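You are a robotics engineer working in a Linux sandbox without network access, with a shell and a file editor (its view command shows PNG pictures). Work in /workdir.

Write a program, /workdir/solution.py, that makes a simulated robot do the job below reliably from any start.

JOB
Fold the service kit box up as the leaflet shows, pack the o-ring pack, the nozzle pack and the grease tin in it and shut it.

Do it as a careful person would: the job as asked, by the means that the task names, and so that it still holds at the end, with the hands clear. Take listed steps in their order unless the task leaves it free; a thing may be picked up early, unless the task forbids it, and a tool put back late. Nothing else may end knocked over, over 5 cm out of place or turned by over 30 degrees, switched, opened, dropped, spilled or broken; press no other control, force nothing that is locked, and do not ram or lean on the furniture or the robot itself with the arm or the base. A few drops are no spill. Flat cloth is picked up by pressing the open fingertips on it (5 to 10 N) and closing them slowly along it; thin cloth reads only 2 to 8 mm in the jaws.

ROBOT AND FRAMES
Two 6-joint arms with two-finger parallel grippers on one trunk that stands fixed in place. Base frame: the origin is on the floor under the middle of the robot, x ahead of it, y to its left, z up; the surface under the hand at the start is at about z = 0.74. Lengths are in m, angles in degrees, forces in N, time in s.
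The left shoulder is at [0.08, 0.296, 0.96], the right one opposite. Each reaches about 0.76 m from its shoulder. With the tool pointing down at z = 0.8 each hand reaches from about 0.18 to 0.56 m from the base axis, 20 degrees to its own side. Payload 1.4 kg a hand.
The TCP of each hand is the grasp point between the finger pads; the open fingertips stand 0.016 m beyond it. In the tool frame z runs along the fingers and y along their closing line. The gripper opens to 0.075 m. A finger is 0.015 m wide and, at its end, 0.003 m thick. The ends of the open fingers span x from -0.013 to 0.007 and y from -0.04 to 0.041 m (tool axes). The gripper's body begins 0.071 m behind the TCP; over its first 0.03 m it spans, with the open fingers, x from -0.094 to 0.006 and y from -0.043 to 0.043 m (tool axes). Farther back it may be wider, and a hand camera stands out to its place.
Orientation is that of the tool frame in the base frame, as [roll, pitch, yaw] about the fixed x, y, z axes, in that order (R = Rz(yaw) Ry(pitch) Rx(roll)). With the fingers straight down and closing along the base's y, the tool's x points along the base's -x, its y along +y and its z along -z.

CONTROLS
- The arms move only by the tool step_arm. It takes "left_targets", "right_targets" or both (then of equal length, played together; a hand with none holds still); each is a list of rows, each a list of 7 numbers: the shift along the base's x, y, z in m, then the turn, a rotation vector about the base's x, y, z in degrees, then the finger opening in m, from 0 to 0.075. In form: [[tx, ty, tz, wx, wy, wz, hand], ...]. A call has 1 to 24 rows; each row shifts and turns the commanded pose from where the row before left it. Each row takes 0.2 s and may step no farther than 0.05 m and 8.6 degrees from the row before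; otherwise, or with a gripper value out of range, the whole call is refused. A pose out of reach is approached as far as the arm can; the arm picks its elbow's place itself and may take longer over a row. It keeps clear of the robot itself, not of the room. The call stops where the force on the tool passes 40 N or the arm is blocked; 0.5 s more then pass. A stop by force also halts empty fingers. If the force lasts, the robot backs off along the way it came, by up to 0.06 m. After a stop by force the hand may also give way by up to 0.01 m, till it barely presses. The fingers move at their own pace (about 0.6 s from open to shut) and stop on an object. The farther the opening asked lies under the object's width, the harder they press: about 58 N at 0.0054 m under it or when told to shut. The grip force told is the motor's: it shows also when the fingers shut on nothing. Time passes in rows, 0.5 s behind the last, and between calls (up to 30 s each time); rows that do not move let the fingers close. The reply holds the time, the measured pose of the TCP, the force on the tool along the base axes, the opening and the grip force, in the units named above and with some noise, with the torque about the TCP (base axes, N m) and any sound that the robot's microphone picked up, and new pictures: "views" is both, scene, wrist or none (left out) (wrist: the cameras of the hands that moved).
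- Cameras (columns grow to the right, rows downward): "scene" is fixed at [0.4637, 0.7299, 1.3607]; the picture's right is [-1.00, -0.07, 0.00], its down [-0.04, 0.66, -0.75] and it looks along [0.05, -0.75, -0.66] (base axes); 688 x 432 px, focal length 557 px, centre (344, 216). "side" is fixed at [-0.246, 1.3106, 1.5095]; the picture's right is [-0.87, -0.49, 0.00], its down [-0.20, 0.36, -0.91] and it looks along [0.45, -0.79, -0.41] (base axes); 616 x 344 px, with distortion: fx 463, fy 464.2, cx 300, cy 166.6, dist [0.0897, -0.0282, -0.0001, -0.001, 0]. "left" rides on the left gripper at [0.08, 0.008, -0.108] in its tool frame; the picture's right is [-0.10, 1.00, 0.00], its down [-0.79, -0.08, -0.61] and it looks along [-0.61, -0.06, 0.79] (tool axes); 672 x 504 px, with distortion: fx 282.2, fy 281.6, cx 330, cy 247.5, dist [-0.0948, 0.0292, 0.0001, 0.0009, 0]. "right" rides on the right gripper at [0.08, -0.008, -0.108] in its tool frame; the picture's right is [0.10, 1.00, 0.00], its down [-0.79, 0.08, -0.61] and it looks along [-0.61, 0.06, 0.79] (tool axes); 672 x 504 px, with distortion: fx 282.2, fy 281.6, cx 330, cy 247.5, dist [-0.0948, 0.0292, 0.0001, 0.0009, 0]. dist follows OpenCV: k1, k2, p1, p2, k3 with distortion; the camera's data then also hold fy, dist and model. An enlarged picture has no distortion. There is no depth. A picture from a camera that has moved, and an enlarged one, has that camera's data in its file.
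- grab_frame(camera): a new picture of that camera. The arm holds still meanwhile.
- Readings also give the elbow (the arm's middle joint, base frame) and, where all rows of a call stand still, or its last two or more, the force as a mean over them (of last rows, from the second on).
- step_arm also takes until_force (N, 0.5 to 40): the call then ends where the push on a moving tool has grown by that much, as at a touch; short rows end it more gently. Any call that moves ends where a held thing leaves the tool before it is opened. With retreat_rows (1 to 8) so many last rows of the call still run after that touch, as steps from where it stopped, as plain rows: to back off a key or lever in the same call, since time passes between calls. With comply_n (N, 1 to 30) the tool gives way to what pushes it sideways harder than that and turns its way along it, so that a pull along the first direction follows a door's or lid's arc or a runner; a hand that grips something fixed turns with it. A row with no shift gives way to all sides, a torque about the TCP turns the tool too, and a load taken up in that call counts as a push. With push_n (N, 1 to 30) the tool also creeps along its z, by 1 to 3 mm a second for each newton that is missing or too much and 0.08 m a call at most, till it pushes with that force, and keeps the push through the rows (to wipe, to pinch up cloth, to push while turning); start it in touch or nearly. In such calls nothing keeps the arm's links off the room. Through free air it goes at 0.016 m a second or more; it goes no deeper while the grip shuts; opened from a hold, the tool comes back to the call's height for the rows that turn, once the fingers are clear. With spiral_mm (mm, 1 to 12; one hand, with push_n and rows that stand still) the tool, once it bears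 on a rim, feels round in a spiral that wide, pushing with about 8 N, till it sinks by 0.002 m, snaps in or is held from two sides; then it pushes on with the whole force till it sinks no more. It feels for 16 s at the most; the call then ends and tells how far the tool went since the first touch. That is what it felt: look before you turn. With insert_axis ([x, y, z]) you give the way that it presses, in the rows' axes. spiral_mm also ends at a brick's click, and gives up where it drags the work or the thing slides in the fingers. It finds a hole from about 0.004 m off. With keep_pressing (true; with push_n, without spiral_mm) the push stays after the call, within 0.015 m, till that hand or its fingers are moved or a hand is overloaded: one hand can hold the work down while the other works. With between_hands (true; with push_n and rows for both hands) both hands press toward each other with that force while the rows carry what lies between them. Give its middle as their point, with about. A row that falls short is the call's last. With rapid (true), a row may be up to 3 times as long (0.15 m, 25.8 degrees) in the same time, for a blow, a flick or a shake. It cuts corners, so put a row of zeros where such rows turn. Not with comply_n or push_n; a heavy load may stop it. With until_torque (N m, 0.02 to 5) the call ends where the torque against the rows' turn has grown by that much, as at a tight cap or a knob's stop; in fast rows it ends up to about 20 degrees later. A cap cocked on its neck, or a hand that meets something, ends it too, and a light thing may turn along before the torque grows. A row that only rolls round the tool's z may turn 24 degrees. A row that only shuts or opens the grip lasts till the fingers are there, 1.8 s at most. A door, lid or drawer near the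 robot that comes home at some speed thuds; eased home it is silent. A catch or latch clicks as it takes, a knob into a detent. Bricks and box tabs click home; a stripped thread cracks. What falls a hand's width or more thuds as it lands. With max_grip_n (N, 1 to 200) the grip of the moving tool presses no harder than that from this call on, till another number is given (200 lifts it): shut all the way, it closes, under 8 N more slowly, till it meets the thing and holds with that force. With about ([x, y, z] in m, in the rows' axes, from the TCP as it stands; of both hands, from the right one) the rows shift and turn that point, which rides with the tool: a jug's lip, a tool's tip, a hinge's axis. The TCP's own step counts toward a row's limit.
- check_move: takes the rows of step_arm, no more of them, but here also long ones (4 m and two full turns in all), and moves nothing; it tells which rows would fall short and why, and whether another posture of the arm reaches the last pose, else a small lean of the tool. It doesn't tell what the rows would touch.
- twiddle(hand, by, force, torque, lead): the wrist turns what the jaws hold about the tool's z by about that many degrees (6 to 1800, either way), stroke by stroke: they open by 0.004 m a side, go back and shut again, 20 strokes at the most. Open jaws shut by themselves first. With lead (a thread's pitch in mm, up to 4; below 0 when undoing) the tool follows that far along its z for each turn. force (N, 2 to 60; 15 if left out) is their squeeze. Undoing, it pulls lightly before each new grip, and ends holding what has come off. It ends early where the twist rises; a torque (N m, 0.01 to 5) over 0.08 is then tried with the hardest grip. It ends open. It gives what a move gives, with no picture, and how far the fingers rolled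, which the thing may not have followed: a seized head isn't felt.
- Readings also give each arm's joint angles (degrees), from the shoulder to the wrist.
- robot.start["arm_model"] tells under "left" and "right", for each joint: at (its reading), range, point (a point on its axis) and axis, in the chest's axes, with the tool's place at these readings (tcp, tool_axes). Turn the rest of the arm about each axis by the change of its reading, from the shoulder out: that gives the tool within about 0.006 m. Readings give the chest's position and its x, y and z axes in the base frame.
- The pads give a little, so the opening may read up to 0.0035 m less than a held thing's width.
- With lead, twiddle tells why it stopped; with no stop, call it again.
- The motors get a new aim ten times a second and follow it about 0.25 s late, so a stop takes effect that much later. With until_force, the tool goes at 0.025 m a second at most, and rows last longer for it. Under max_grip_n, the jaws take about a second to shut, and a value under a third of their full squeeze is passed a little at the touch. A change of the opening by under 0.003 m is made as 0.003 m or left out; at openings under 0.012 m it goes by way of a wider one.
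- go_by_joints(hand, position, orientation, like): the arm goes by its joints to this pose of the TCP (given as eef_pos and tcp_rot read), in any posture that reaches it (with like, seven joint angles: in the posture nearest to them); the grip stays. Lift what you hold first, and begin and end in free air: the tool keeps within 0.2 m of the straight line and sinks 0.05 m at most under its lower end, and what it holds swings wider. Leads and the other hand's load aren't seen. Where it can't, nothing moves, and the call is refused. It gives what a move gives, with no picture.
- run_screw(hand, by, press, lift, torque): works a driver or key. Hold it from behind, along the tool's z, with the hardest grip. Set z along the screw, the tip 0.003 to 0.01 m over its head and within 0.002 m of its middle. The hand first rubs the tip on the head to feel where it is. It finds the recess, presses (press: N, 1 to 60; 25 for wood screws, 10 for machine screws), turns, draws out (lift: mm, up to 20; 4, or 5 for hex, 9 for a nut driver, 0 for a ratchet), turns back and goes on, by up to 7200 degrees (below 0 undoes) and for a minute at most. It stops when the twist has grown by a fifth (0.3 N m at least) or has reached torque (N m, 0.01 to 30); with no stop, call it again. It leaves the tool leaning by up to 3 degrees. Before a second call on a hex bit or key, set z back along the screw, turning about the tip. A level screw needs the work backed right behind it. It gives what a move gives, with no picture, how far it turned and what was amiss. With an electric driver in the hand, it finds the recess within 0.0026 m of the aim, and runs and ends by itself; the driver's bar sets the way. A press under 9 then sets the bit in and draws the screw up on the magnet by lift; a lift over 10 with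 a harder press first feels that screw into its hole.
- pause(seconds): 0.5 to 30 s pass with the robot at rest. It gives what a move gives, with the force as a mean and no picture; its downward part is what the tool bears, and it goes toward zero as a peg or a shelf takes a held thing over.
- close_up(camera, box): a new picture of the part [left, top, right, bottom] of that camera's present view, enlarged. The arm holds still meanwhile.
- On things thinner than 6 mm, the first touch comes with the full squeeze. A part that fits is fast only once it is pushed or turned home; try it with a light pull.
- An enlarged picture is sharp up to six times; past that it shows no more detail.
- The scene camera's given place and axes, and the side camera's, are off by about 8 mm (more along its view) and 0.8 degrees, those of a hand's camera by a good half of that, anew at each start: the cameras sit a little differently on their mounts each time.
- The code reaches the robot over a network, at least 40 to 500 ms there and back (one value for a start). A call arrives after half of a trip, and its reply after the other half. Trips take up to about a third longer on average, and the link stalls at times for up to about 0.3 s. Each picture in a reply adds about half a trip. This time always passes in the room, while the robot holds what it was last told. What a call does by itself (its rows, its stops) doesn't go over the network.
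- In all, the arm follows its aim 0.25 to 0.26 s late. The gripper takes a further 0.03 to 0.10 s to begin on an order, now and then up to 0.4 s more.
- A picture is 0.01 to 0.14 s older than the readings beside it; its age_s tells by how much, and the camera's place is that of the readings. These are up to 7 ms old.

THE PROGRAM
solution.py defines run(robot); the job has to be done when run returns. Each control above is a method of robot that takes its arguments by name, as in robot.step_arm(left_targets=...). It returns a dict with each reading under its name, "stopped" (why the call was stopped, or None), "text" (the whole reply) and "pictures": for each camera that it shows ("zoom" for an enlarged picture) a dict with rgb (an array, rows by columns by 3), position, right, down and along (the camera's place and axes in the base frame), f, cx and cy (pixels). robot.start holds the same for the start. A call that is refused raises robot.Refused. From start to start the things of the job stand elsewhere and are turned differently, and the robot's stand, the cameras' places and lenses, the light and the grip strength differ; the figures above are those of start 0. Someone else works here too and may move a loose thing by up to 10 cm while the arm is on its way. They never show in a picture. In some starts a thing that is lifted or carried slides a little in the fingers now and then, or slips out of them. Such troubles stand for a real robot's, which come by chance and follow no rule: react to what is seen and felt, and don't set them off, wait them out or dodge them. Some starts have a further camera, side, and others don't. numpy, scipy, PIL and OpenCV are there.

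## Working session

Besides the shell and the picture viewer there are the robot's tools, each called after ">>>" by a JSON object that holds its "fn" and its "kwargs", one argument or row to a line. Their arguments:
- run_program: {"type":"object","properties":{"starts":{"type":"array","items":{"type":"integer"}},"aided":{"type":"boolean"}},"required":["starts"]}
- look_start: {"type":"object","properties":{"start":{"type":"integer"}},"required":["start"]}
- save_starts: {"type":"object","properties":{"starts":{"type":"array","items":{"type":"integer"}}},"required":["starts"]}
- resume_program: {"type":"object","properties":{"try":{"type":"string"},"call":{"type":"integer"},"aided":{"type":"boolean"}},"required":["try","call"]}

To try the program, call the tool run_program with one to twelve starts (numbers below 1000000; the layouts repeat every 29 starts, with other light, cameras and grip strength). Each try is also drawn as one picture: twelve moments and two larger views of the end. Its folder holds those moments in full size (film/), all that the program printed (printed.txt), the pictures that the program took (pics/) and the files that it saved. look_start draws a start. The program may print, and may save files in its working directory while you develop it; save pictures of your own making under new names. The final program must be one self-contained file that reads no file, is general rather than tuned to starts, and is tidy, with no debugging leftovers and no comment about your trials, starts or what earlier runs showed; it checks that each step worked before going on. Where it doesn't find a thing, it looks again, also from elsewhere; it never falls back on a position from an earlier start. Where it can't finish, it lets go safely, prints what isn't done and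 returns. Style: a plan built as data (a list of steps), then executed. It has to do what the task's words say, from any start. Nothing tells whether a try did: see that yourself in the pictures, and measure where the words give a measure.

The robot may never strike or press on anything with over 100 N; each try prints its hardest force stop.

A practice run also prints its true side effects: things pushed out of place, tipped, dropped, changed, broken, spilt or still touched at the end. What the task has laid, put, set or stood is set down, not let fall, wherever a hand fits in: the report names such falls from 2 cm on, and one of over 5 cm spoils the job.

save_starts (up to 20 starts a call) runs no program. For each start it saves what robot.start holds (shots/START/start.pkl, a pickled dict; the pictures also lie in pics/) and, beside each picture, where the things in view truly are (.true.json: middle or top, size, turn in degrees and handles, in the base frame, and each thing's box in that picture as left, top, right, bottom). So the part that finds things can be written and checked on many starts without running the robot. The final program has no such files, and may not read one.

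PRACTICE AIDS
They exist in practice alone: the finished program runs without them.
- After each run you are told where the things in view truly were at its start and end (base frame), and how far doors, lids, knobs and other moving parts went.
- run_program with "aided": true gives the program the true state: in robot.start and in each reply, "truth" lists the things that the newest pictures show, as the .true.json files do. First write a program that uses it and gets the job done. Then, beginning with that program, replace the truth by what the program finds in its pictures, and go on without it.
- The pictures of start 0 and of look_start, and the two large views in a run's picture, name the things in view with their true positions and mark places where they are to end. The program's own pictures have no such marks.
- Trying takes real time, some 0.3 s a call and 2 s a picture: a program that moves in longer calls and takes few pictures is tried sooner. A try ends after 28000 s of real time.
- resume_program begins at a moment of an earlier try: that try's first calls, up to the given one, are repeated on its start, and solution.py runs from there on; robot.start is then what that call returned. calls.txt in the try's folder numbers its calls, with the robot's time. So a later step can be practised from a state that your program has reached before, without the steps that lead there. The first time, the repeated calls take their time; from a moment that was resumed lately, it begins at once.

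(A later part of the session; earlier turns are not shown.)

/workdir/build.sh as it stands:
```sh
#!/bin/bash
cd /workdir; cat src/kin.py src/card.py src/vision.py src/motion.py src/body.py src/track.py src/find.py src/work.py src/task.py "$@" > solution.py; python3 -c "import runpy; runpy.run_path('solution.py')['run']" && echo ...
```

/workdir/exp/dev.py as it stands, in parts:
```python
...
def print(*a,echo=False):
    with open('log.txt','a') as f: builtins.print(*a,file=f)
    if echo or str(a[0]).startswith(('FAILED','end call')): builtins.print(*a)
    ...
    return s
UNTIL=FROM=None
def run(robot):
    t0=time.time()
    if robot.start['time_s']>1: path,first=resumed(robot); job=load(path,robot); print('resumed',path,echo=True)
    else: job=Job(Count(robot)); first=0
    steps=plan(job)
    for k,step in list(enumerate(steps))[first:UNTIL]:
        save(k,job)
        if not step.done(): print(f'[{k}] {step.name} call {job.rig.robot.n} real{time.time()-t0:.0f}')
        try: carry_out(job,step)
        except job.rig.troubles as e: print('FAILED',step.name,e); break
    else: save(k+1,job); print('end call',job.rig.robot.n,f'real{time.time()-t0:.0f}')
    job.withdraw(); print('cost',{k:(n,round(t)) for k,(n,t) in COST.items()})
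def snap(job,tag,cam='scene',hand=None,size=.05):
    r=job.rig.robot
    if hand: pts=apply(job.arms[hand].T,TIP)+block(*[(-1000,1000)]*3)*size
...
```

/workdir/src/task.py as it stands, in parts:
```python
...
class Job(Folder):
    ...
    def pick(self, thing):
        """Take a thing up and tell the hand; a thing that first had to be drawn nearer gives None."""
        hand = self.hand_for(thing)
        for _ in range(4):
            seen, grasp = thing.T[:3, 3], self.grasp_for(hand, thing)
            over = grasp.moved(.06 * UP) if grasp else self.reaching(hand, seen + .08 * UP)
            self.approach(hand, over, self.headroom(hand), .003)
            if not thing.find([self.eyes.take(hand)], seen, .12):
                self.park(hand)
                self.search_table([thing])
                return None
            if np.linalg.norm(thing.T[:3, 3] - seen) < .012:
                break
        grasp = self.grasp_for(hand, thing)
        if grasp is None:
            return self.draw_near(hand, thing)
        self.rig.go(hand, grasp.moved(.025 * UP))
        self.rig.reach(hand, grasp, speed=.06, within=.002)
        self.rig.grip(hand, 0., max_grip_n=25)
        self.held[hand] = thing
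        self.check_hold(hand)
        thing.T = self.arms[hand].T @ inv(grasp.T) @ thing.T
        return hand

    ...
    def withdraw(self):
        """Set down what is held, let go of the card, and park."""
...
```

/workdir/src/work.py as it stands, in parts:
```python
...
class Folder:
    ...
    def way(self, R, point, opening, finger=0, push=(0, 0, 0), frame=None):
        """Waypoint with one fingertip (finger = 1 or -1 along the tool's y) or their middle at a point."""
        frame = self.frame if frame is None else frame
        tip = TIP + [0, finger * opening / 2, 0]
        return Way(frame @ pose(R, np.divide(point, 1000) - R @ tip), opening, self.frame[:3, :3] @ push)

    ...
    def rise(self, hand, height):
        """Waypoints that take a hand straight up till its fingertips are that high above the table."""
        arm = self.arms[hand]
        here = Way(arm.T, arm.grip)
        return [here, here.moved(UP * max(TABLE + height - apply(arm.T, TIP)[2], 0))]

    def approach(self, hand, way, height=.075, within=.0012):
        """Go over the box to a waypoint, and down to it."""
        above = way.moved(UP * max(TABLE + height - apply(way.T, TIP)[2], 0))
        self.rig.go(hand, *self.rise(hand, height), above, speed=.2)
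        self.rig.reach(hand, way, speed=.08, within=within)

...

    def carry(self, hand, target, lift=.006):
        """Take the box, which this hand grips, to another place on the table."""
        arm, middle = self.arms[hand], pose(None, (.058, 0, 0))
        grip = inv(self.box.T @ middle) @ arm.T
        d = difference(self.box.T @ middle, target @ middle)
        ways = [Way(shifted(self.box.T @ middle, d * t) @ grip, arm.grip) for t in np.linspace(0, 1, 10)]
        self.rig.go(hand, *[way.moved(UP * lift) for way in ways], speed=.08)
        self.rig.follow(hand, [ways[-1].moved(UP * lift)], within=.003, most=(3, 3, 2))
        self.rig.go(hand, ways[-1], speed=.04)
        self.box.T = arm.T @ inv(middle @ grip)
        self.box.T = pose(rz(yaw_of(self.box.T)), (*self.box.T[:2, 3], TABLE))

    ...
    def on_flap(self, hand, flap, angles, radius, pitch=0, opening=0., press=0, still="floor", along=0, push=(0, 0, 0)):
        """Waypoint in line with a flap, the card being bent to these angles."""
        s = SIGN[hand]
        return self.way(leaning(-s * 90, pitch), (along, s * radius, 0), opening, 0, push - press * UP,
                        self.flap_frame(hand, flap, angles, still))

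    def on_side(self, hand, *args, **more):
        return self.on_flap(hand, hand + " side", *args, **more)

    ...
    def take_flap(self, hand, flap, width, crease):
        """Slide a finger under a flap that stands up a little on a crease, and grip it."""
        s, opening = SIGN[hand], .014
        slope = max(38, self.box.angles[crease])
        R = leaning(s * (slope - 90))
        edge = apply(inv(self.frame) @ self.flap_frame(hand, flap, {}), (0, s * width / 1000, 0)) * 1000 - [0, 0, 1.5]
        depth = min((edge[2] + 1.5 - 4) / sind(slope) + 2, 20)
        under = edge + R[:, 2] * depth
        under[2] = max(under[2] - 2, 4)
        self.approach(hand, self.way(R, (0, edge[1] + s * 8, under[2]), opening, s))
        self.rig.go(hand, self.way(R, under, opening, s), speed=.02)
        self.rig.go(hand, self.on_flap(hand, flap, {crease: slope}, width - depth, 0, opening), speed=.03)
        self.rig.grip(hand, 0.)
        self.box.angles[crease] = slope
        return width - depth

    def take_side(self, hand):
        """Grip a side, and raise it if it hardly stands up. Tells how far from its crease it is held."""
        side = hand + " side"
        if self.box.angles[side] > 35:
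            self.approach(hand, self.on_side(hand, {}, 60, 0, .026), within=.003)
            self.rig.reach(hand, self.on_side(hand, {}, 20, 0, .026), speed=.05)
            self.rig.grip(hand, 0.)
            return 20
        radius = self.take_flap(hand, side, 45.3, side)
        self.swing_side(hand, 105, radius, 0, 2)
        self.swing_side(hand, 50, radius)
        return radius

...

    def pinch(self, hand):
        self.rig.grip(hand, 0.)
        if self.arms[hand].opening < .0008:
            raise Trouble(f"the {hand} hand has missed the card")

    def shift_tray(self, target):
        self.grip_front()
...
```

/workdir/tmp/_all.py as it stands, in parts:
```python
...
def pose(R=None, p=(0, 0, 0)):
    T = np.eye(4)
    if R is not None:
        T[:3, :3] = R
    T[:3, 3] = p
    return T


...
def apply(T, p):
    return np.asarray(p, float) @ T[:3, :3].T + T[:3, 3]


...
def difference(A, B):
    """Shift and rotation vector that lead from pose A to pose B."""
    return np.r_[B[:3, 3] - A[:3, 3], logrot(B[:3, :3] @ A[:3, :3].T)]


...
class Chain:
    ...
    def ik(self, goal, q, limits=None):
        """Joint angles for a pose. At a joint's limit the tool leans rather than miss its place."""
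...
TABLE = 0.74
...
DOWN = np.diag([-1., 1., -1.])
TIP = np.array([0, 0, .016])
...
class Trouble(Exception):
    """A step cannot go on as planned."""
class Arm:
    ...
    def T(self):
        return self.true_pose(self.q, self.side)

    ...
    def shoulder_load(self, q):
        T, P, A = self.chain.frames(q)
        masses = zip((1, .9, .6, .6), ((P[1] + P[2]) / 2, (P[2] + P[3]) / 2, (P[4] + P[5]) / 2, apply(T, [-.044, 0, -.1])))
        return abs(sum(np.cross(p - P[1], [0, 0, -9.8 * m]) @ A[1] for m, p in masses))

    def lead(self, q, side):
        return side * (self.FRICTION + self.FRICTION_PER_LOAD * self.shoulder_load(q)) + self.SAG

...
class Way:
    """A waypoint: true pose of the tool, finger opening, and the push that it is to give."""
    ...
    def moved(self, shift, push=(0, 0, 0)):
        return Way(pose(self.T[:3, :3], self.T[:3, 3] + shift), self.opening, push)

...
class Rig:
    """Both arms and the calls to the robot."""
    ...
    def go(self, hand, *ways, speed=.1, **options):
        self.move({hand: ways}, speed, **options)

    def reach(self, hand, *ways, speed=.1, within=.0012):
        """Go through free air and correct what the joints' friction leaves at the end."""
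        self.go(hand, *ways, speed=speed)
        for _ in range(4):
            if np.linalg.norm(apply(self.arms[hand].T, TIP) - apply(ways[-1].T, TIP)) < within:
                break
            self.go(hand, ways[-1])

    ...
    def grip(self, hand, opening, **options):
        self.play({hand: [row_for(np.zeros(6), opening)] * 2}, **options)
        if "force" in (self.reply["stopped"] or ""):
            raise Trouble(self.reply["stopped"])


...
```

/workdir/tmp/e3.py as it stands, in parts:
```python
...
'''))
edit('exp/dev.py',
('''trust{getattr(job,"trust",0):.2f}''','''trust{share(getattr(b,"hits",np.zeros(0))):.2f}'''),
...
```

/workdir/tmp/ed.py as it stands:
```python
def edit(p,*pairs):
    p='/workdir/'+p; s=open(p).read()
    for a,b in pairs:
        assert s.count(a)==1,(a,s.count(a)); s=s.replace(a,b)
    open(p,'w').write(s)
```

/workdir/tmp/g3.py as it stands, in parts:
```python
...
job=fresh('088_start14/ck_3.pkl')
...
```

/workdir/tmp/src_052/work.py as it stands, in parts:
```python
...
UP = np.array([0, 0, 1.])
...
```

```bash
cd /workdir/tmp; python3 - <<'E'
from ed import edit
edit('src/work.py',
('''        """Go over the box to a waypoint, and down to it."""
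        above = way.moved(UP * max(TABLE + height - apply(way.T, TIP)[2], 0))
        self.rig.go(hand, *self.rise(hand, height), above, speed=.2)
''','''        """Go over the box to a waypoint, and down to it. The wrist cannot take a half turn the back way round."""
        ways = self.rise(hand, height)
        if np.linalg.norm(difference(ways[-1].T, way.T)[3:]) > 2.5:
            ways.append(Way(pose(DOWN, ways[-1].T[:3, 3])))
        self.rig.go(hand, *ways, way.moved(UP * max(TABLE + height - apply(way.T, TIP)[2], 0)), speed=.2)
'''),
('''        self.rig.go(hand, self.on_flap(hand, flap, {crease: slope}, width - depth, 0, opening), speed=.03)
        self.rig.grip(hand, 0.)
''','''        self.rig.go(hand, self.on_flap(hand, flap, {crease: slope}, width - depth, 0, opening), speed=.03)
        self.pinch(hand)
'''),
('''            self.rig.reach(hand, self.on_side(hand, {}, 20, 0, .026), speed=.05)
            self.rig.grip(hand, 0.)
''','''            self.rig.reach(hand, self.on_side(hand, {}, 20, 0, .026), speed=.05)
            self.pinch(hand)
'''),
('''    def pinch(self, hand):
        self.rig.grip(hand, 0.)
        if self.arms[hand].opening < .0008:
            raise Trouble(f"the {hand} hand has missed the card")

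''',''),
('''    def carry(self, hand, target, lift=.006):''','''    def pinch(self, hand):
        self.rig.grip(hand, 0.)
        if self.arms[hand].opening < .0008:
            raise Trouble(f"the {hand} hand has missed the card")

    def carry(self, hand, target, lift=.006):'''))
edit('src/task.py',('self.rig.go(hand, grasp.moved(.025 * UP))','self.approach(hand, grasp.moved(.025 * UP), .06, .005)'))
edit('exp/dev.py',('UNTIL=FROM=None\n','''UNTIL=FROM=None
MOVES=[]; _move=Rig.move; _grip=Rig.grip; GRIPS=[]
def rec_move(rig,paths,*a,**k):
    import sys
    b={h:(rig.arms[h].q.copy(),rig.arms[h].side.copy()) for h in paths}; _move(rig,paths,*a,**k)
    f=sys._getframe(1); names=[]
    while f and len(names)<5: names.append(f.f_code.co_name); f=f.f_back
    for h in paths:
        m=rig.arms[h]; qa=m.chain.ik(m.aim,m.q); w=paths[h][-1]
        MOVES.append(dict(n=getattr(rig.robot,'n',0),hand=h,names=names,q=m.q.copy(),qa=qa,side=m.side.copy(),q0=b[h][0],side0=b[h][1],lead=m.lead(m.q,m.side),load=m.shoulder_load(m.q),push=m.push.copy(),grip=m.grip,opening=m.opening,err=apply(m.T,TIP)-apply(w.T,TIP),force=m.force))
def rec_grip(rig,h,o,**k):
    import sys
    _grip(rig,h,o,**k); GRIPS.append((getattr(rig.robot,'n',0),sys._getframe(1).f_code.co_name,sys._getframe(2).f_code.co_name,o,rig.arms[h].opening))
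Rig.move=rec_move; Rig.grip=rec_grip
'''),("    job.withdraw(); print('cost'","    pickle.dump((MOVES,GRIPS),open('moves.pkl','wb')); job.withdraw(); print('cost'"))
E
python3 g3.py | head -9; grep -n "self.rig.grip(.*0\.)" ../src/work.py; cd ..; ./build.sh exp/dev.py
```

```text
[ 0.568 -0.313  0.74 ] 63.0
566 62 ok [ 0.515 -0.285  0.74 ]
566 63 ok [ 0.515 -0.285  0.74 ]
566 64 ok [ 0.515 -0.285  0.74 ]
567 62 ok [ 0.515 -0.285  0.74 ]
567 63 ok [ 0.515 -0.285  0.74 ]
567 64 ok [ 0.515 -0.285  0.74 ]
568 62 ok [ 0.515 -0.285  0.74 ]
568 63 ok [ 0.515 -0.285  0.74 ]
73:        self.rig.grip(hand, 0.)
199:        self.rig.grip(hand, 0.)
218:        self.rig.grip(hand, 0.)
285:        self.rig.grip("left", 0.)
360:        self.rig.grip("left", 0.)
built
```

>>> {"fn": "run_program", "kwargs": {
  "starts": [0,2,5,7,8,11,12,19,33,42,45,46],
  "aided": true
}}

```text
start 0: the program ran to its end; ended at 1531 s after 855 calls; force stops 0; side effects: none; picture: runs/094_start0/film.png
truly, at the start (base frame, m): service kit box middle [0.447, 0.113, 0.741], turned -86.0 degrees; o-ring pack middle [0.536, 0.325, 0.749], turned 83.0 degrees; service kit box inside top [0.449, 0.113, 0.743], turned -86.0 degrees; nozzle pack middle [0.589, -0.139, 0.749], turned 167.0 degrees; grease tin middle [0.381, -0.104, 0.749], turned 69.0 degrees; adjusting knob middle [0.505, -0.47, 0.853], turned -90.0 degrees; service kit box left front ear middle [0.345, 0.215, 0.741], turned to -0.0 degrees (shut 90.0, open 0.0); service kit box left side middle [0.439, 0.222, 0.741], turned to 0.0 degrees (shut 90.0, open 0.0); service kit box wall top middle [0.33, 0.104, 0.741], turned to -0.0 degrees (shut 90.0, open 0.0); service kit box inner wall middle [0.305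, 0.102, 0.741], turned to 0.0 degrees (shut 90.0, open 0.0); service kit box front wall middle [0.356, 0.106, 0.741], turned to -0.0 degrees (shut 90.0, open 0.0); scrap dish middle [0.385, -0.62, 0.752], turned -90.0 degrees; service kit box left back ear middle [0.53, 0.229, 0.741], turned to 0.0 degrees (shut 90.0, open 0.0); service kit box right front ear middle [0.362, -0.003, 0.741], turned to -0.0 degrees (shut 90.0, open 0.0); service kit box back wall middle [0.539, 0.12, 0.741], turned to -0.0 degrees (shut 90.0, open 0.0); new piston middle [0.545, -0.605, 0.79], turned -90.0 degrees
truly, at the end (base frame, m): service kit box middle [0.355, 0.032, 0.741], turned -178.0 degrees; o-ring pack middle [0.387, 0.055, 0.752], turned -3.0 degrees; service kit box inside top [0.355, 0.031, 0.743], turned -178.0 degrees; nozzle pack middle [0.382, 0.003, 0.752], turned -178.0 degrees; grease tin middle [0.31, 0.028, 0.752], turned 71.0 degrees; service kit box wall top middle [0.353, 0.098, 0.787], turned to 81.6 degrees (shut 90.0, open 0.0); service kit box right front ear middle [0.295, 0.097, 0.764], turned to 89.6 degrees (shut 90.0, open 0.0); service kit box front wall middle [0.353, 0.102, 0.764], turned to 89.4 degrees (shut 90.0, open 0.0); service kit box inner wall middle [0.353, 0.095, 0.765], turned to 97.4 degrees (shut 90.0, open 0.0); service kit box lid flap middle [0.353, 0.09, 0.766], turned to 85.9 degrees (shut 90.0, open 0.0); service kit box left front ear middle [0.411, 0.1, 0.764], turned to 89.6 degrees (shut 90.0, open 0.0); service kit box right back ear middle [0.296, -0.035, 0.764], turned to 89.4 degrees (shut 90.0, open 0.0); service kit box right side middle [0.268, 0.03, 0.764], turned to 89.6 degrees (shut 90.0, open 0.0); service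 kit box right lid wing middle [0.272, 0.025, 0.769], turned to 87.6 degrees (shut 90.0, open 0.0); service kit box lid middle [0.355, 0.025, 0.785], turned to 93.7 degrees (shut 90.0, open 0.0); service kit box back wall middle [0.357, -0.038, 0.764], turned to 87.2 degrees (shut 90.0, open 0.0)
truly, parts that move: service kit box left front ear turns from 90 (shut) to 0 (open) degrees: -0 at the start, -6.7 to 157.4 on the way, 89.6 at the end; service kit box left side turns from 90 (shut) to 0 (open) degrees: 0 at the start, 0 to 139.4 on the way, 88.8 at the end; service kit box wall top turns from 90 (shut) to 0 (open) degrees: -0 at the start, -1.5 to 98.7 on the way, 81.6 at the end; service kit box inner wall turns from 90 (shut) to 0 (open) degrees: 0 at the start, -1.1 to 111 on the way, 97.4 at the end; service kit box front wall turns from 90 (shut) to 0 (open) degrees: -0 at the start, -0 to 90.7 on the way, 89.4 at the end; service kit box left back ear turns from 90 (shut) to 0 (open) degrees: 0 at the start, -6.9 to 151.4 on the way, 89.4 at the end; service kit box right front ear turns from 90 (shut) to 0 (open) degrees: -0 at the start, -7.1 to 157 on the way, 89.6 at the end; service kit box back wall turns from 90 (shut) to 0 (open) degrees: -0 at the start, -0.9 to 90.7 on the way, 87.2 at the end
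end call 853 real1911

start 2: the program ran to its end; ended at 1414 s after 726 calls; force stops 0; side effects: none; picture: runs/094_start2/film.png
truly, at the start (base frame, m): service kit box middle [0.372, -0.001, 0.741], turned -94.0 degrees; o-ring pack middle [0.488, 0.232, 0.749], turned -163.0 degrees; service kit box inside top [0.374, -0.001, 0.743], turned -94.0 degrees; nozzle pack middle [0.469, -0.18, 0.749], turned 25.0 degrees; grease tin middle [0.334, -0.26, 0.749], turned -130.0 degrees; service kit box right front ear middle [0.27, -0.103, 0.741], turned to -0.0 degrees (shut 90.0, open 0.0); service kit box left front ear middle [0.286, 0.115, 0.741], turned to -0.0 degrees (shut 90.0, open 0.0); service kit box right side middle [0.364, -0.11, 0.741], turned to 0.0 degrees (shut 90.0, open 0.0); service kit box left side middle [0.38, 0.108, 0.741], turned to 0.0 degrees (shut 90.0, open 0.0); service kit box front wall middle [0.281, 0.006, 0.741], turned to -0.0 degrees (shut 90.0, open 0.0); service kit box wall top middle [0.255, 0.008, 0.741], turned to -0.0 degrees (shut 90.0, open 0.0); service kit box inner wall middle [0.23, 0.01, 0.741], turned to 0.0 degrees (shut 90.0, open 0.0); service kit box left back ear middle [0.471, 0.101, 0.741], turned to 0.0 degrees (shut 90.0, open 0.0); service kit box right back ear middle [0.455, -0.116, 0.741], turned to 0.0 degrees (shut 90.0, open 0.0); service kit box back wall middle [0.464, -0.008, 0.741], turned to -0.0 degrees (shut 90.0, open 0.0); service kit box left lid wing middle [0.56, 0.084, 0.741], turned to 0.0 degrees (shut 90.0, open 0.0)
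truly, at the end (base frame, m): service kit box middle [0.365, 0.033, 0.741], turned -180.0 degrees; o-ring pack middle [0.397, 0.057, 0.752], turned 180.0 degrees; service kit box inside top [0.365, 0.031, 0.743], turned -180.0 degrees; nozzle pack middle [0.39, 0.004, 0.752], turned 1.0 degrees; grease tin middle [0.316, 0.031, 0.752], turned -128.0 degrees; service kit box wall top middle [0.365, 0.099, 0.787], turned to 89.7 degrees (shut 90.0, open 0.0); service kit box right front ear middle [0.307, 0.098, 0.764], turned to 89.6 degrees (shut 90.0, open 0.0); service kit box front wall middle [0.365, 0.102, 0.764], turned to 89.3 degrees (shut 90.0, open 0.0); service kit box inner wall middle [0.365, 0.095, 0.764], turned to 89.4 degrees (shut 90.0, open 0.0); service kit box lid flap middle [0.365, 0.091, 0.762], turned to 87.3 degrees (shut 90.0, open 0.0); service kit box left front ear middle [0.423, 0.098, 0.764], turned to 89.6 degrees (shut 90.0, open 0.0); service kit box right side middle [0.278, 0.032, 0.764], turned to 89.4 degrees (shut 90.0, open 0.0); service kit box right back ear middle [0.304, -0.033, 0.764], turned to 89.6 degrees (shut 90.0, open 0.0); service kit box right lid wing middle [0.283, 0.029, 0.766], turned to 88.0 degrees (shut 90.0, open 0.0); service kit box lid middle [0.365, 0.028, 0.783], turned to 92.8 degrees (shut 90.0, open 0.0); service kit box back wall middle [0.365, -0.037, 0.764], turned to 90.1 degrees (shut 90.0, open 0.0)
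truly, parts that move: service kit box right front ear turns from 90 (shut) to 0 (open) degrees: -0 at the start, -6.9 to 156.3 on the way, 89.6 at the end; service kit box left front ear turns from 90 (shut) to 0 (open) degrees: -0 at the start, -7.1 to 156.7 on the way, 89.6 at the end; service kit box right side turns from 90 (shut) to 0 (open) degrees: 0 at the start, -0.1 to 139.5 on the way, 89.4 at the end; service kit box left side turns from 90 (shut) to 0 (open) degrees: 0 at the start, -0.1 to 139.6 on the way, 89.1 at the end; service kit box front wall turns from 90 (shut) to 0 (open) degrees: -0 at the start, -0 to 90.6 on the way, 89.3 at the end; service kit box wall top turns from 90 (shut) to 0 (open) degrees: -0 at the start, -1.5 to 110.1 on the way, 89.7 at the end; service kit box inner wall turns from 90 (shut) to 0 (open) degrees: 0 at the start, -1 to 107.3 on the way, 89.4 at the end; service kit box left back ear turns from 90 (shut) to 0 (open) degrees: 0 at the start, -7.4 to 150.4 on the way, 89.6 at the end
end call 723 real1764

start 5: the program ran to its end; ended at 1427 s after 800 calls; force stops 0; side effects: none; picture: runs/094_start5/film.png
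truly, at the start (base frame, m): service kit box middle [0.376, 0.037, 0.741], turned -87.0 degrees; o-ring pack middle [0.291, 0.257, 0.749], turned -145.0 degrees; service kit box inside top [0.378, 0.037, 0.743], turned -87.0 degrees; nozzle pack middle [0.448, -0.231, 0.749], turned 163.0 degrees; grease tin middle [0.35, -0.176, 0.749], turned 129.0 degrees; service kit box left front ear middle [0.275, 0.14, 0.741], turned to -0.0 degrees (shut 90.0, open 0.0); service kit box left side middle [0.369, 0.146, 0.741], turned to 0.0 degrees (shut 90.0, open 0.0); service kit box front wall middle [0.284, 0.031, 0.741], turned to -0.0 degrees (shut 90.0, open 0.0); service kit box wall top middle [0.259, 0.03, 0.741], turned to -0.0 degrees (shut 90.0, open 0.0); service kit box inner wall middle [0.233, 0.028, 0.741], turned to 0.0 degrees (shut 90.0, open 0.0); service kit box left back ear middle [0.46, 0.151, 0.741], turned to 0.0 degrees (shut 90.0, open 0.0); service kit box right front ear middle [0.289, -0.077, 0.741], turned to -0.0 degrees (shut 90.0, open 0.0); service kit box back wall middle [0.468, 0.043, 0.741], turned to -0.0 degrees (shut 90.0, open 0.0); service kit box right side middle [0.383, -0.072, 0.741], turned to 0.0 degrees (shut 90.0, open 0.0); service kit box left lid wing middle [0.551, 0.147, 0.741], turned to 0.0 degrees (shut 90.0, open 0.0); service kit box right back ear middle [0.474, -0.066, 0.741], turned to 0.0 degrees (shut 90.0, open 0.0)
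truly, at the end (base frame, m): service kit box middle [0.36, 0.031, 0.741], turned -180.0 degrees; o-ring pack middle [0.391, 0.055, 0.752], turned 180.0 degrees; service kit box inside top [0.36, 0.03, 0.743], turned -180.0 degrees; nozzle pack middle [0.385, 0.003, 0.752], turned -179.0 degrees; grease tin middle [0.313, 0.03, 0.752], turned 129.0 degrees; service kit box wall top middle [0.36, 0.097, 0.787], turned to 89.4 degrees (shut 90.0, open 0.0); service kit box right front ear middle [0.302, 0.097, 0.764], turned to 89.6 degrees (shut 90.0, open 0.0); service kit box front wall middle [0.36, 0.101, 0.764], turned to 89.3 degrees (shut 90.0, open 0.0); service kit box inner wall middle [0.36, 0.093, 0.764], turned to 89.7 degrees (shut 90.0, open 0.0); service kit box lid flap middle [0.36, 0.089, 0.767], turned to 86.1 degrees (shut 90.0, open 0.0); service kit box left front ear middle [0.418, 0.098, 0.764], turned to 89.6 degrees (shut 90.0, open 0.0); service kit box right back ear middle [0.3, -0.035, 0.764], turned to 89.3 degrees (shut 90.0, open 0.0); service kit box right side middle [0.274, 0.03, 0.764], turned to 89.4 degrees (shut 90.0, open 0.0); service kit box right lid wing middle [0.278, 0.026, 0.769], turned to 88.0 degrees (shut 90.0, open 0.0); service kit box lid middle [0.36, 0.024, 0.786], turned to 93.5 degrees (shut 90.0, open 0.0); service kit box back wall middle [0.361, -0.039, 0.764], turned to 87.2 degrees (shut 90.0, open 0.0)
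truly, parts that move: service kit box left front ear turns from 90 (shut) to 0 (open) degrees: -0 at the start, -7.1 to 153.1 on the way, 89.6 at the end; service kit box left side turns from 90 (shut) to 0 (open) degrees: 0 at the start, -0.1 to 139.6 on the way, 89.1 at the end; service kit box front wall turns from 90 (shut) to 0 (open) degrees: -0 at the start, -0 to 90.6 on the way, 89.3 at the end; service kit box wall top turns from 90 (shut) to 0 (open) degrees: -0 at the start, -1.1 to 109.9 on the way, 89.4 at the end; service kit box inner wall turns from 90 (shut) to 0 (open) degrees: 0 at the start, -0.7 to 107.6 on the way, 89.7 at the end; service kit box left back ear turns from 90 (shut) to 0 (open) degrees: 0 at the start, -7.4 to 152.9 on the way, 89.3 at the end; service kit box right front ear turns from 90 (shut) to 0 (open) degrees: -0 at the start, -7.4 to 152.7 on the way, 89.6 at the end; service kit box back wall turns from 90 (shut) to 0 (open) degrees: -0 at the start, -0.8 to 90.7 on the way, 87.2 at the end
end call 798 real1793

start 7: the program ran to its end; ended at 1539 s after 778 calls; force stops 0; side effects: none; picture: runs/094_start7/film.png
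truly, at the start (base frame, m): service kit box middle [0.386, 0.095, 0.741], turned -74.0 degrees; o-ring pack middle [0.287, 0.27, 0.749], turned -124.0 degrees; service kit box inside top [0.388, 0.095, 0.743], turned -74.0 degrees; nozzle pack middle [0.427, -0.148, 0.749], turned -170.0 degrees; grease tin middle [0.398, -0.226, 0.749], turned 71.0 degrees; service kit box left side middle [0.357, 0.2, 0.741], turned to 0.0 degrees (shut 90.0, open 0.0); service kit box right front ear middle [0.325, -0.036, 0.741], turned to -0.0 degrees (shut 90.0, open 0.0); service kit box left front ear middle [0.266, 0.174, 0.741], turned to -0.0 degrees (shut 90.0, open 0.0); service kit box left back ear middle [0.445, 0.224, 0.741], turned to 0.0 degrees (shut 90.0, open 0.0); service kit box right side middle [0.416, -0.01, 0.741], turned to 0.0 degrees (shut 90.0, open 0.0); service kit box wall top middle [0.273, 0.063, 0.741], turned to -0.0 degrees (shut 90.0, open 0.0); service kit box front wall middle [0.298, 0.07, 0.741], turned to -0.0 degrees (shut 90.0, open 0.0); service kit box inner wall middle [0.249, 0.056, 0.741], turned to 0.0 degrees (shut 90.0, open 0.0); service kit box back wall middle [0.475, 0.12, 0.741], turned to -0.0 degrees (shut 90.0, open 0.0); service kit box right back ear middle [0.504, 0.015, 0.741], turned to 0.0 degrees (shut 90.0, open 0.0); service kit box left lid wing middle [0.534, 0.239, 0.741], turned to 0.0 degrees (shut 90.0, open 0.0)
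truly, at the end (base frame, m): service kit box middle [0.36, 0.029, 0.741], turned -180.0 degrees; o-ring pack middle [0.389, 0.054, 0.752], turned -180.0 degrees; service kit box inside top [0.36, 0.027, 0.743], turned -180.0 degrees; nozzle pack middle [0.383, -0.002, 0.752], turned -180.0 degrees; grease tin middle [0.311, 0.028, 0.752], turned 73.0 degrees; service kit box wall top middle [0.36, 0.095, 0.787], turned to 85.7 degrees (shut 90.0, open 0.0); service kit box right front ear middle [0.301, 0.094, 0.764], turned to 89.6 degrees (shut 90.0, open 0.0); service kit box front wall middle [0.359, 0.098, 0.764], turned to 89.4 degrees (shut 90.0, open 0.0); service kit box inner wall middle [0.36, 0.091, 0.765], turned to 93.3 degrees (shut 90.0, open 0.0); service kit box lid flap middle [0.36, 0.087, 0.762], turned to 87.2 degrees (shut 90.0, open 0.0); service kit box left front ear middle [0.418, 0.095, 0.764], turned to 89.6 degrees (shut 90.0, open 0.0); service kit box right back ear middle [0.299, -0.038, 0.764], turned to 90.0 degrees (shut 90.0, open 0.0); service kit box right side middle [0.273, 0.028, 0.764], turned to 89.5 degrees (shut 90.0, open 0.0); service kit box right lid wing middle [0.277, 0.025, 0.766], turned to 87.8 degrees (shut 90.0, open 0.0); service kit box lid middle [0.36, 0.024, 0.783], turned to 92.9 degrees (shut 90.0, open 0.0); service kit box back wall middle [0.36, -0.041, 0.764], turned to 90.0 degrees (shut 90.0, open 0.0)
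truly, parts that move: service kit box left side turns from 90 (shut) to 0 (open) degrees: 0 at the start, -0.1 to 139.4 on the way, 89 at the end; service kit box right front ear turns from 90 (shut) to 0 (open) degrees: -0 at the start, -7.5 to 157.4 on the way, 89.6 at the end; service kit box left front ear turns from 90 (shut) to 0 (open) degrees: -0 at the start, -6.7 to 153.8 on the way, 89.6 at the end; service kit box left back ear turns from 90 (shut) to 0 (open) degrees: 0 at the start, -6.9 to 150.6 on the way, 89.6 at the end; service kit box right side turns from 90 (shut) to 0 (open) degrees: 0 at the start, -0.1 to 139.9 on the way, 89.5 at the end; service kit box wall top turns from 90 (shut) to 0 (open) degrees: -0 at the start, -1.1 to 110.3 on the way, 85.7 at the end; service kit box front wall turns from 90 (shut) to 0 (open) degrees: -0 at the start, -0.1 to 90.5 on the way, 89.4 at the end; service kit box inner wall turns from 90 (shut) to 0 (open) degrees: 0 at the start, -0.7 to 110.6 on the way, 93.3 at the end
end call 775 real1914

start 8: the program ran to its end; ended at 1607 s after 777 calls; force stops 0; side effects: none; picture: runs/094_start8/film.png
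truly, at the start (base frame, m): service kit box middle [0.42, -0.095, 0.741], turned -107.0 degrees; o-ring pack middle [0.358, 0.14, 0.749], turned -169.0 degrees; service kit box inside top [0.421, -0.095, 0.743], turned -107.0 degrees; nozzle pack middle [0.446, -0.308, 0.749], turned 27.0 degrees; grease tin middle [0.324, -0.269, 0.749], turned -39.0 degrees; service kit box right front ear middle [0.297, -0.171, 0.741], turned to -0.0 degrees (shut 90.0, open 0.0); service kit box right side middle [0.387, -0.199, 0.741], turned to 0.0 degrees (shut 90.0, open 0.0); service kit box inner wall middle [0.283, -0.052, 0.741], turned to 0.0 degrees (shut 90.0, open 0.0); service kit box left front ear middle [0.363, 0.037, 0.741], turned to -0.0 degrees (shut 90.0, open 0.0); service kit box wall top middle [0.307, -0.06, 0.741], turned to -0.0 degrees (shut 90.0, open 0.0); service kit box front wall middle [0.332, -0.067, 0.741], turned to -0.0 degrees (shut 90.0, open 0.0); service kit box right back ear middle [0.474, -0.226, 0.741], turned to 0.0 degrees (shut 90.0, open 0.0); service kit box left side middle [0.452, 0.009, 0.741], turned to 0.0 degrees (shut 90.0, open 0.0); service kit box back wall middle [0.507, -0.123, 0.741], turned to -0.0 degrees (shut 90.0, open 0.0); service kit box right lid wing middle [0.563, -0.244, 0.741], turned to 0.0 degrees (shut 90.0, open 0.0); service kit box left back ear middle [0.539, -0.018, 0.741], turned to 0.0 degrees (shut 90.0, open 0.0)
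truly, at the end (base frame, m): service kit box middle [0.369, 0.027, 0.741], turned 180.0 degrees; o-ring pack middle [0.393, 0.053, 0.752], turned 179.0 degrees; service kit box inside top [0.369, 0.025, 0.743], turned 180.0 degrees; nozzle pack middle [0.392, -0.003, 0.752], turned 0.0 degrees; grease tin middle [0.321, 0.026, 0.752], turned -18.0 degrees; service kit box wall top middle [0.369, 0.093, 0.787], turned to 89.2 degrees (shut 90.0, open 0.0); service kit box right front ear middle [0.311, 0.094, 0.764], turned to 89.6 degrees (shut 90.0, open 0.0); service kit box front wall middle [0.369, 0.097, 0.764], turned to 89.3 degrees (shut 90.0, open 0.0); service kit box inner wall middle [0.369, 0.089, 0.764], turned to 89.9 degrees (shut 90.0, open 0.0); service kit box lid flap middle [0.369, 0.086, 0.762], turned to 87.5 degrees (shut 90.0, open 0.0); service kit box left front ear middle [0.427, 0.093, 0.764], turned to 89.6 degrees (shut 90.0, open 0.0); service kit box right side middle [0.282, 0.028, 0.764], turned to 89.4 degrees (shut 90.0, open 0.0); service kit box right lid wing middle [0.286, 0.025, 0.766], turned to 87.6 degrees (shut 90.0, open 0.0); service kit box right back ear middle [0.307, -0.038, 0.764], turned to 89.7 degrees (shut 90.0, open 0.0); service kit box lid middle [0.369, 0.022, 0.783], turned to 92.7 degrees (shut 90.0, open 0.0); service kit box back wall middle [0.368, -0.042, 0.764], turned to 90.3 degrees (shut 90.0, open 0.0)
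truly, parts that move: service kit box right front ear turns from 90 (shut) to 0 (open) degrees: -0 at the start, -6.4 to 137.5 on the way, 89.6 at the end; service kit box right side turns from 90 (shut) to 0 (open) degrees: 0 at the start, -0.1 to 139 on the way, 89.4 at the end; service kit box inner wall turns from 90 (shut) to 0 (open) degrees: 0 at the start, -0.8 to 110.5 on the way, 89.9 at the end; service kit box left front ear turns from 90 (shut) to 0 (open) degrees: -0 at the start, -7.8 to 153.3 on the way, 89.6 at the end; service kit box wall top turns from 90 (shut) to 0 (open) degrees: -0 at the start, -1.3 to 108 on the way, 89.2 at the end; service kit box front wall turns from 90 (shut) to 0 (open) degrees: -0 at the start, -0 to 90.7 on the way, 89.3 at the end; service kit box right back ear turns from 90 (shut) to 0 (open) degrees: 0 at the start, -6.6 to 153 on the way, 89.7 at the end; service kit box left side turns from 90 (shut) to 0 (open) degrees: 0 at the start, -0.1 to 140 on the way, 89.5 at the end
end call 774 real1976

start 11: the program ran to its end; ended at 1578 s after 868 calls; force stops 0; side effects: none; picture: runs/094_start11/film.png
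truly, at the start (base frame, m): service kit box middle [0.384, 0.015, 0.741], turned -78.0 degrees; o-ring pack middle [0.487, 0.205, 0.749], turned 115.0 degrees; service kit box inside top [0.386, 0.016, 0.743], turned -78.0 degrees; nozzle pack middle [0.46, -0.183, 0.749], turned -159.0 degrees; grease tin middle [0.614, -0.177, 0.749], turned 109.0 degrees; service kit box left side middle [0.362, 0.122, 0.741], turned to 0.0 degrees (shut 90.0, open 0.0); service kit box left front ear middle [0.269, 0.102, 0.741], turned to -0.0 degrees (shut 90.0, open 0.0); service kit box right front ear middle [0.314, -0.111, 0.741], turned to -0.0 degrees (shut 90.0, open 0.0); service kit box right side middle [0.407, -0.092, 0.741], turned to 0.0 degrees (shut 90.0, open 0.0); service kit box front wall middle [0.294, -0.004, 0.741], turned to -0.0 degrees (shut 90.0, open 0.0); service kit box wall top middle [0.269, -0.009, 0.741], turned to -0.0 degrees (shut 90.0, open 0.0); service kit box inner wall middle [0.244, -0.014, 0.741], turned to 0.0 degrees (shut 90.0, open 0.0); service kit box left back ear middle [0.451, 0.141, 0.741], turned to 0.0 degrees (shut 90.0, open 0.0); service kit box right back ear middle [0.496, -0.073, 0.741], turned to 0.0 degrees (shut 90.0, open 0.0); service kit box back wall middle [0.474, 0.034, 0.741], turned to -0.0 degrees (shut 90.0, open 0.0); service kit box left lid wing middle [0.541, 0.149, 0.741], turned to 0.0 degrees (shut 90.0, open 0.0)
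truly, at the end (base frame, m): service kit box middle [0.367, 0.029, 0.741], turned -179.0 degrees; o-ring pack middle [0.396, 0.053, 0.752], turned 179.0 degrees; service kit box inside top [0.367, 0.027, 0.743], turned -179.0 degrees; nozzle pack middle [0.392, 0.0, 0.752], turned -179.0 degrees; grease tin middle [0.321, 0.027, 0.752], turned 91.0 degrees; service kit box wall top middle [0.366, 0.095, 0.787], turned to 85.0 degrees (shut 90.0, open 0.0); service kit box right front ear middle [0.308, 0.093, 0.764], turned to 89.6 degrees (shut 90.0, open 0.0); service kit box front wall middle [0.366, 0.098, 0.764], turned to 89.4 degrees (shut 90.0, open 0.0); service kit box inner wall middle [0.366, 0.091, 0.765], turned to 94.1 degrees (shut 90.0, open 0.0); service kit box lid flap middle [0.366, 0.087, 0.762], turned to 85.9 degrees (shut 90.0, open 0.0); service kit box left front ear middle [0.424, 0.095, 0.764], turned to 89.6 degrees (shut 90.0, open 0.0); service kit box right back ear middle [0.307, -0.038, 0.764], turned to 89.5 degrees (shut 90.0, open 0.0); service kit box right side middle [0.28, 0.027, 0.764], turned to 89.5 degrees (shut 90.0, open 0.0); service kit box right lid wing middle [0.285, 0.023, 0.766], turned to 87.9 degrees (shut 90.0, open 0.0); service kit box lid middle [0.367, 0.023, 0.783], turned to 94.0 degrees (shut 90.0, open 0.0); service kit box back wall middle [0.368, -0.041, 0.764], turned to 88.8 degrees (shut 90.0, open 0.0)
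truly, parts that move: service kit box left side turns from 90 (shut) to 0 (open) degrees: 0 at the start, -0.1 to 140.1 on the way, 89.5 at the end; service kit box left front ear turns from 90 (shut) to 0 (open) degrees: -0 at the start, -8.1 to 157.5 on the way, 89.6 at the end; service kit box right front ear turns from 90 (shut) to 0 (open) degrees: -0 at the start, -7.2 to 157.3 on the way, 89.6 at the end; service kit box right side turns from 90 (shut) to 0 (open) degrees: 0 at the start, -0.1 to 139.7 on the way, 89.5 at the end; service kit box front wall turns from 90 (shut) to 0 (open) degrees: -0 at the start, -0 to 90.7 on the way, 89.4 at the end; service kit box wall top turns from 90 (shut) to 0 (open) degrees: -0 at the start, -1.3 to 101.2 on the way, 85 at the end; service kit box inner wall turns from 90 (shut) to 0 (open) degrees: 0 at the start, -0.9 to 107.8 on the way, 94.1 at the end; service kit box left back ear turns from 90 (shut) to 0 (open) degrees: 0 at the start, -8.4 to 152.7 on the way, 89.5 at the end
end call 865 real1969

start 12: the program ran to its end; ended at 1600 s after 789 calls; force stops 0; side effects: none; picture: runs/094_start12/film.png
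truly, at the start (base frame, m): service kit box middle [0.439, -0.152, 0.741], turned -105.0 degrees; o-ring pack middle [0.258, 0.051, 0.749], turned -33.0 degrees; service kit box inside top [0.44, -0.152, 0.743], turned -105.0 degrees; nozzle pack middle [0.326, -0.313, 0.749], turned -179.0 degrees; grease tin middle [0.54, -0.359, 0.749], turned -15.0 degrees; service kit box left front ear middle [0.376, -0.022, 0.741], turned to -0.0 degrees (shut 90.0, open 0.0); service kit box inner wall middle [0.3, -0.115, 0.741], turned to 0.0 degrees (shut 90.0, open 0.0); service kit box wall top middle [0.325, -0.122, 0.741], turned to -0.0 degrees (shut 90.0, open 0.0); service kit box front wall middle [0.35, -0.128, 0.741], turned to -0.0 degrees (shut 90.0, open 0.0); service kit box right front ear middle [0.319, -0.233, 0.741], turned to -0.0 degrees (shut 90.0, open 0.0); service kit box left side middle [0.467, -0.047, 0.741], turned to 0.0 degrees (shut 90.0, open 0.0); service kit box right side middle [0.41, -0.257, 0.741], turned to 0.0 degrees (shut 90.0, open 0.0); service kit box right back ear middle [0.498, -0.281, 0.741], turned to 0.0 degrees (shut 90.0, open 0.0); service kit box left back ear middle [0.555, -0.07, 0.741], turned to 0.0 degrees (shut 90.0, open 0.0); adjusting knob middle [0.455, -0.62, 0.853], turned -90.0 degrees; service kit box back wall middle [0.527, -0.176, 0.741], turned to -0.0 degrees (shut 90.0, open 0.0)
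truly, at the end (base frame, m): service kit box middle [0.357, 0.032, 0.741], turned -178.0 degrees; o-ring pack middle [0.387, 0.058, 0.752], turned 2.0 degrees; service kit box inside top [0.357, 0.03, 0.743], turned -178.0 degrees; nozzle pack middle [0.384, 0.004, 0.752], turned -179.0 degrees; grease tin middle [0.311, 0.027, 0.752], turned 32.0 degrees; service kit box wall top middle [0.355, 0.098, 0.787], turned to 85.1 degrees (shut 90.0, open 0.0); service kit box right front ear middle [0.297, 0.096, 0.764], turned to 89.6 degrees (shut 90.0, open 0.0); service kit box front wall middle [0.355, 0.101, 0.764], turned to 89.4 degrees (shut 90.0, open 0.0); service kit box inner wall middle [0.355, 0.094, 0.765], turned to 93.9 degrees (shut 90.0, open 0.0); service kit box lid flap middle [0.355, 0.091, 0.762], turned to 87.4 degrees (shut 90.0, open 0.0); service kit box left front ear middle [0.413, 0.099, 0.764], turned to 89.6 degrees (shut 90.0, open 0.0); service kit box right back ear middle [0.297, -0.036, 0.764], turned to 89.7 degrees (shut 90.0, open 0.0); service kit box right side middle [0.27, 0.029, 0.764], turned to 89.5 degrees (shut 90.0, open 0.0); service kit box right lid wing middle [0.274, 0.027, 0.766], turned to 87.7 degrees (shut 90.0, open 0.0); service kit box lid middle [0.357, 0.027, 0.783], turned to 92.8 degrees (shut 90.0, open 0.0); service kit box back wall middle [0.359, -0.037, 0.764], turned to 90.2 degrees (shut 90.0, open 0.0)
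truly, parts that move: service kit box left front ear turns from 90 (shut) to 0 (open) degrees: -0 at the start, -7.6 to 153.7 on the way, 89.6 at the end; service kit box inner wall turns from 90 (shut) to 0 (open) degrees: 0 at the start, -1.1 to 111.7 on the way, 93.9 at the end; service kit box wall top turns from 90 (shut) to 0 (open) degrees: -0 at the start, -1.3 to 110.6 on the way, 85.1 at the end; service kit box front wall turns from 90 (shut) to 0 (open) degrees: -0 at the start, -0.1 to 90.7 on the way, 89.4 at the end; service kit box right front ear turns from 90 (shut) to 0 (open) degrees: -0 at the start, -7.1 to 156 on the way, 89.6 at the end; service kit box left side turns from 90 (shut) to 0 (open) degrees: 0 at the start, -0.1 to 139.9 on the way, 89.5 at the end; service kit box right side turns from 90 (shut) to 0 (open) degrees: 0 at the start, -0.1 to 139.6 on the way, 89.5 at the end; service kit box right back ear turns from 90 (shut) to 0 (open) degrees: 0 at the start, -7.4 to 151.6 on the way, 89.7 at the end
end call 786 real2122

start 19: the program ran to its end; ended at 1483 s after 786 calls; force stops 0; side effects: none; picture: runs/094_start19/film.png
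truly, at the start (base frame, m): service kit box middle [0.373, 0.097, 0.741], turned -68.0 degrees; o-ring pack middle [0.27, 0.281, 0.749], turned -128.0 degrees; service kit box inside top [0.374, 0.098, 0.743], turned -68.0 degrees; nozzle pack middle [0.214, -0.137, 0.749], turned -104.0 degrees; grease tin middle [0.437, -0.19, 0.749], turned 46.0 degrees; service kit box left side middle [0.332, 0.199, 0.741], turned to 0.0 degrees (shut 90.0, open 0.0); service kit box left back ear middle [0.417, 0.232, 0.741], turned to 0.0 degrees (shut 90.0, open 0.0); service kit box left front ear middle [0.244, 0.163, 0.741], turned to -0.0 degrees (shut 90.0, open 0.0); service kit box back wall middle [0.458, 0.132, 0.741], turned to -0.0 degrees (shut 90.0, open 0.0); service kit box front wall middle [0.287, 0.063, 0.741], turned to -0.0 degrees (shut 90.0, open 0.0); service kit box right front ear middle [0.326, -0.039, 0.741], turned to -0.0 degrees (shut 90.0, open 0.0); service kit box wall top middle [0.263, 0.054, 0.741], turned to -0.0 degrees (shut 90.0, open 0.0); service kit box left lid wing middle [0.504, 0.257, 0.741], turned to 0.0 degrees (shut 90.0, open 0.0); service kit box inner wall middle [0.24, 0.044, 0.741], turned to 0.0 degrees (shut 90.0, open 0.0); service kit box lid middle [0.538, 0.164, 0.741], turned to -0.0 degrees (shut 90.0, open 0.0); service kit box right side middle [0.413, -0.004, 0.741], turned to 0.0 degrees (shut 90.0, open 0.0)
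truly, at the end (base frame, m): service kit box middle [0.364, 0.023, 0.741], turned -179.0 degrees; o-ring pack middle [0.39, 0.049, 0.752], turned -179.0 degrees; service kit box inside top [0.364, 0.021, 0.743], turned -179.0 degrees; nozzle pack middle [0.39, -0.003, 0.752], turned -177.0 degrees; grease tin middle [0.314, 0.018, 0.752], turned 47.0 degrees; service kit box wall top middle [0.363, 0.089, 0.787], turned to 87.5 degrees (shut 90.0, open 0.0); service kit box right front ear middle [0.304, 0.088, 0.764], turned to 89.6 degrees (shut 90.0, open 0.0); service kit box front wall middle [0.363, 0.092, 0.764], turned to 89.3 degrees (shut 90.0, open 0.0); service kit box inner wall middle [0.363, 0.085, 0.765], turned to 91.6 degrees (shut 90.0, open 0.0); service kit box lid flap middle [0.363, 0.082, 0.762], turned to 87.8 degrees (shut 90.0, open 0.0); service kit box left front ear middle [0.421, 0.089, 0.764], turned to 89.6 degrees (shut 90.0, open 0.0); service kit box right back ear middle [0.303, -0.044, 0.764], turned to 90.1 degrees (shut 90.0, open 0.0); service kit box right side middle [0.277, 0.021, 0.764], turned to 89.5 degrees (shut 90.0, open 0.0); service kit box right lid wing middle [0.281, 0.019, 0.766], turned to 87.6 degrees (shut 90.0, open 0.0); service kit box lid middle [0.364, 0.018, 0.783], turned to 92.4 degrees (shut 90.0, open 0.0); service kit box back wall middle [0.365, -0.046, 0.764], turned to 90.5 degrees (shut 90.0, open 0.0)
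truly, parts that move: service kit box left side turns from 90 (shut) to 0 (open) degrees: 0 at the start, -0.1 to 139.3 on the way, 89 at the end; service kit box left back ear turns from 90 (shut) to 0 (open) degrees: 0 at the start, -6.8 to 150.4 on the way, 90 at the end; service kit box left front ear turns from 90 (shut) to 0 (open) degrees: -0 at the start, -6.7 to 155.7 on the way, 89.6 at the end; service kit box back wall turns from 90 (shut) to 0 (open) degrees: -0 at the start, -1 to 90.6 on the way, 90.5 at the end; service kit box front wall turns from 90 (shut) to 0 (open) degrees: -0 at the start, -0.1 to 90.7 on the way, 89.3 at the end; service kit box right front ear turns from 90 (shut) to 0 (open) degrees: -0 at the start, -7 to 157.5 on the way, 89.6 at the end; service kit box wall top turns from 90 (shut) to 0 (open) degrees: -0 at the start, -1.2 to 110.2 on the way, 87.5 at the end; service kit box left lid wing turns from 90 (shut) to 0 (open) degrees: 0 at the start, 0 to 148.3 on the way, 87.6 at the end
end call 783 real1996

start 33: the program ran to its end; ended at 1459 s after 765 calls; force stops 0; side effects: none; picture: runs/094_start33/film.png
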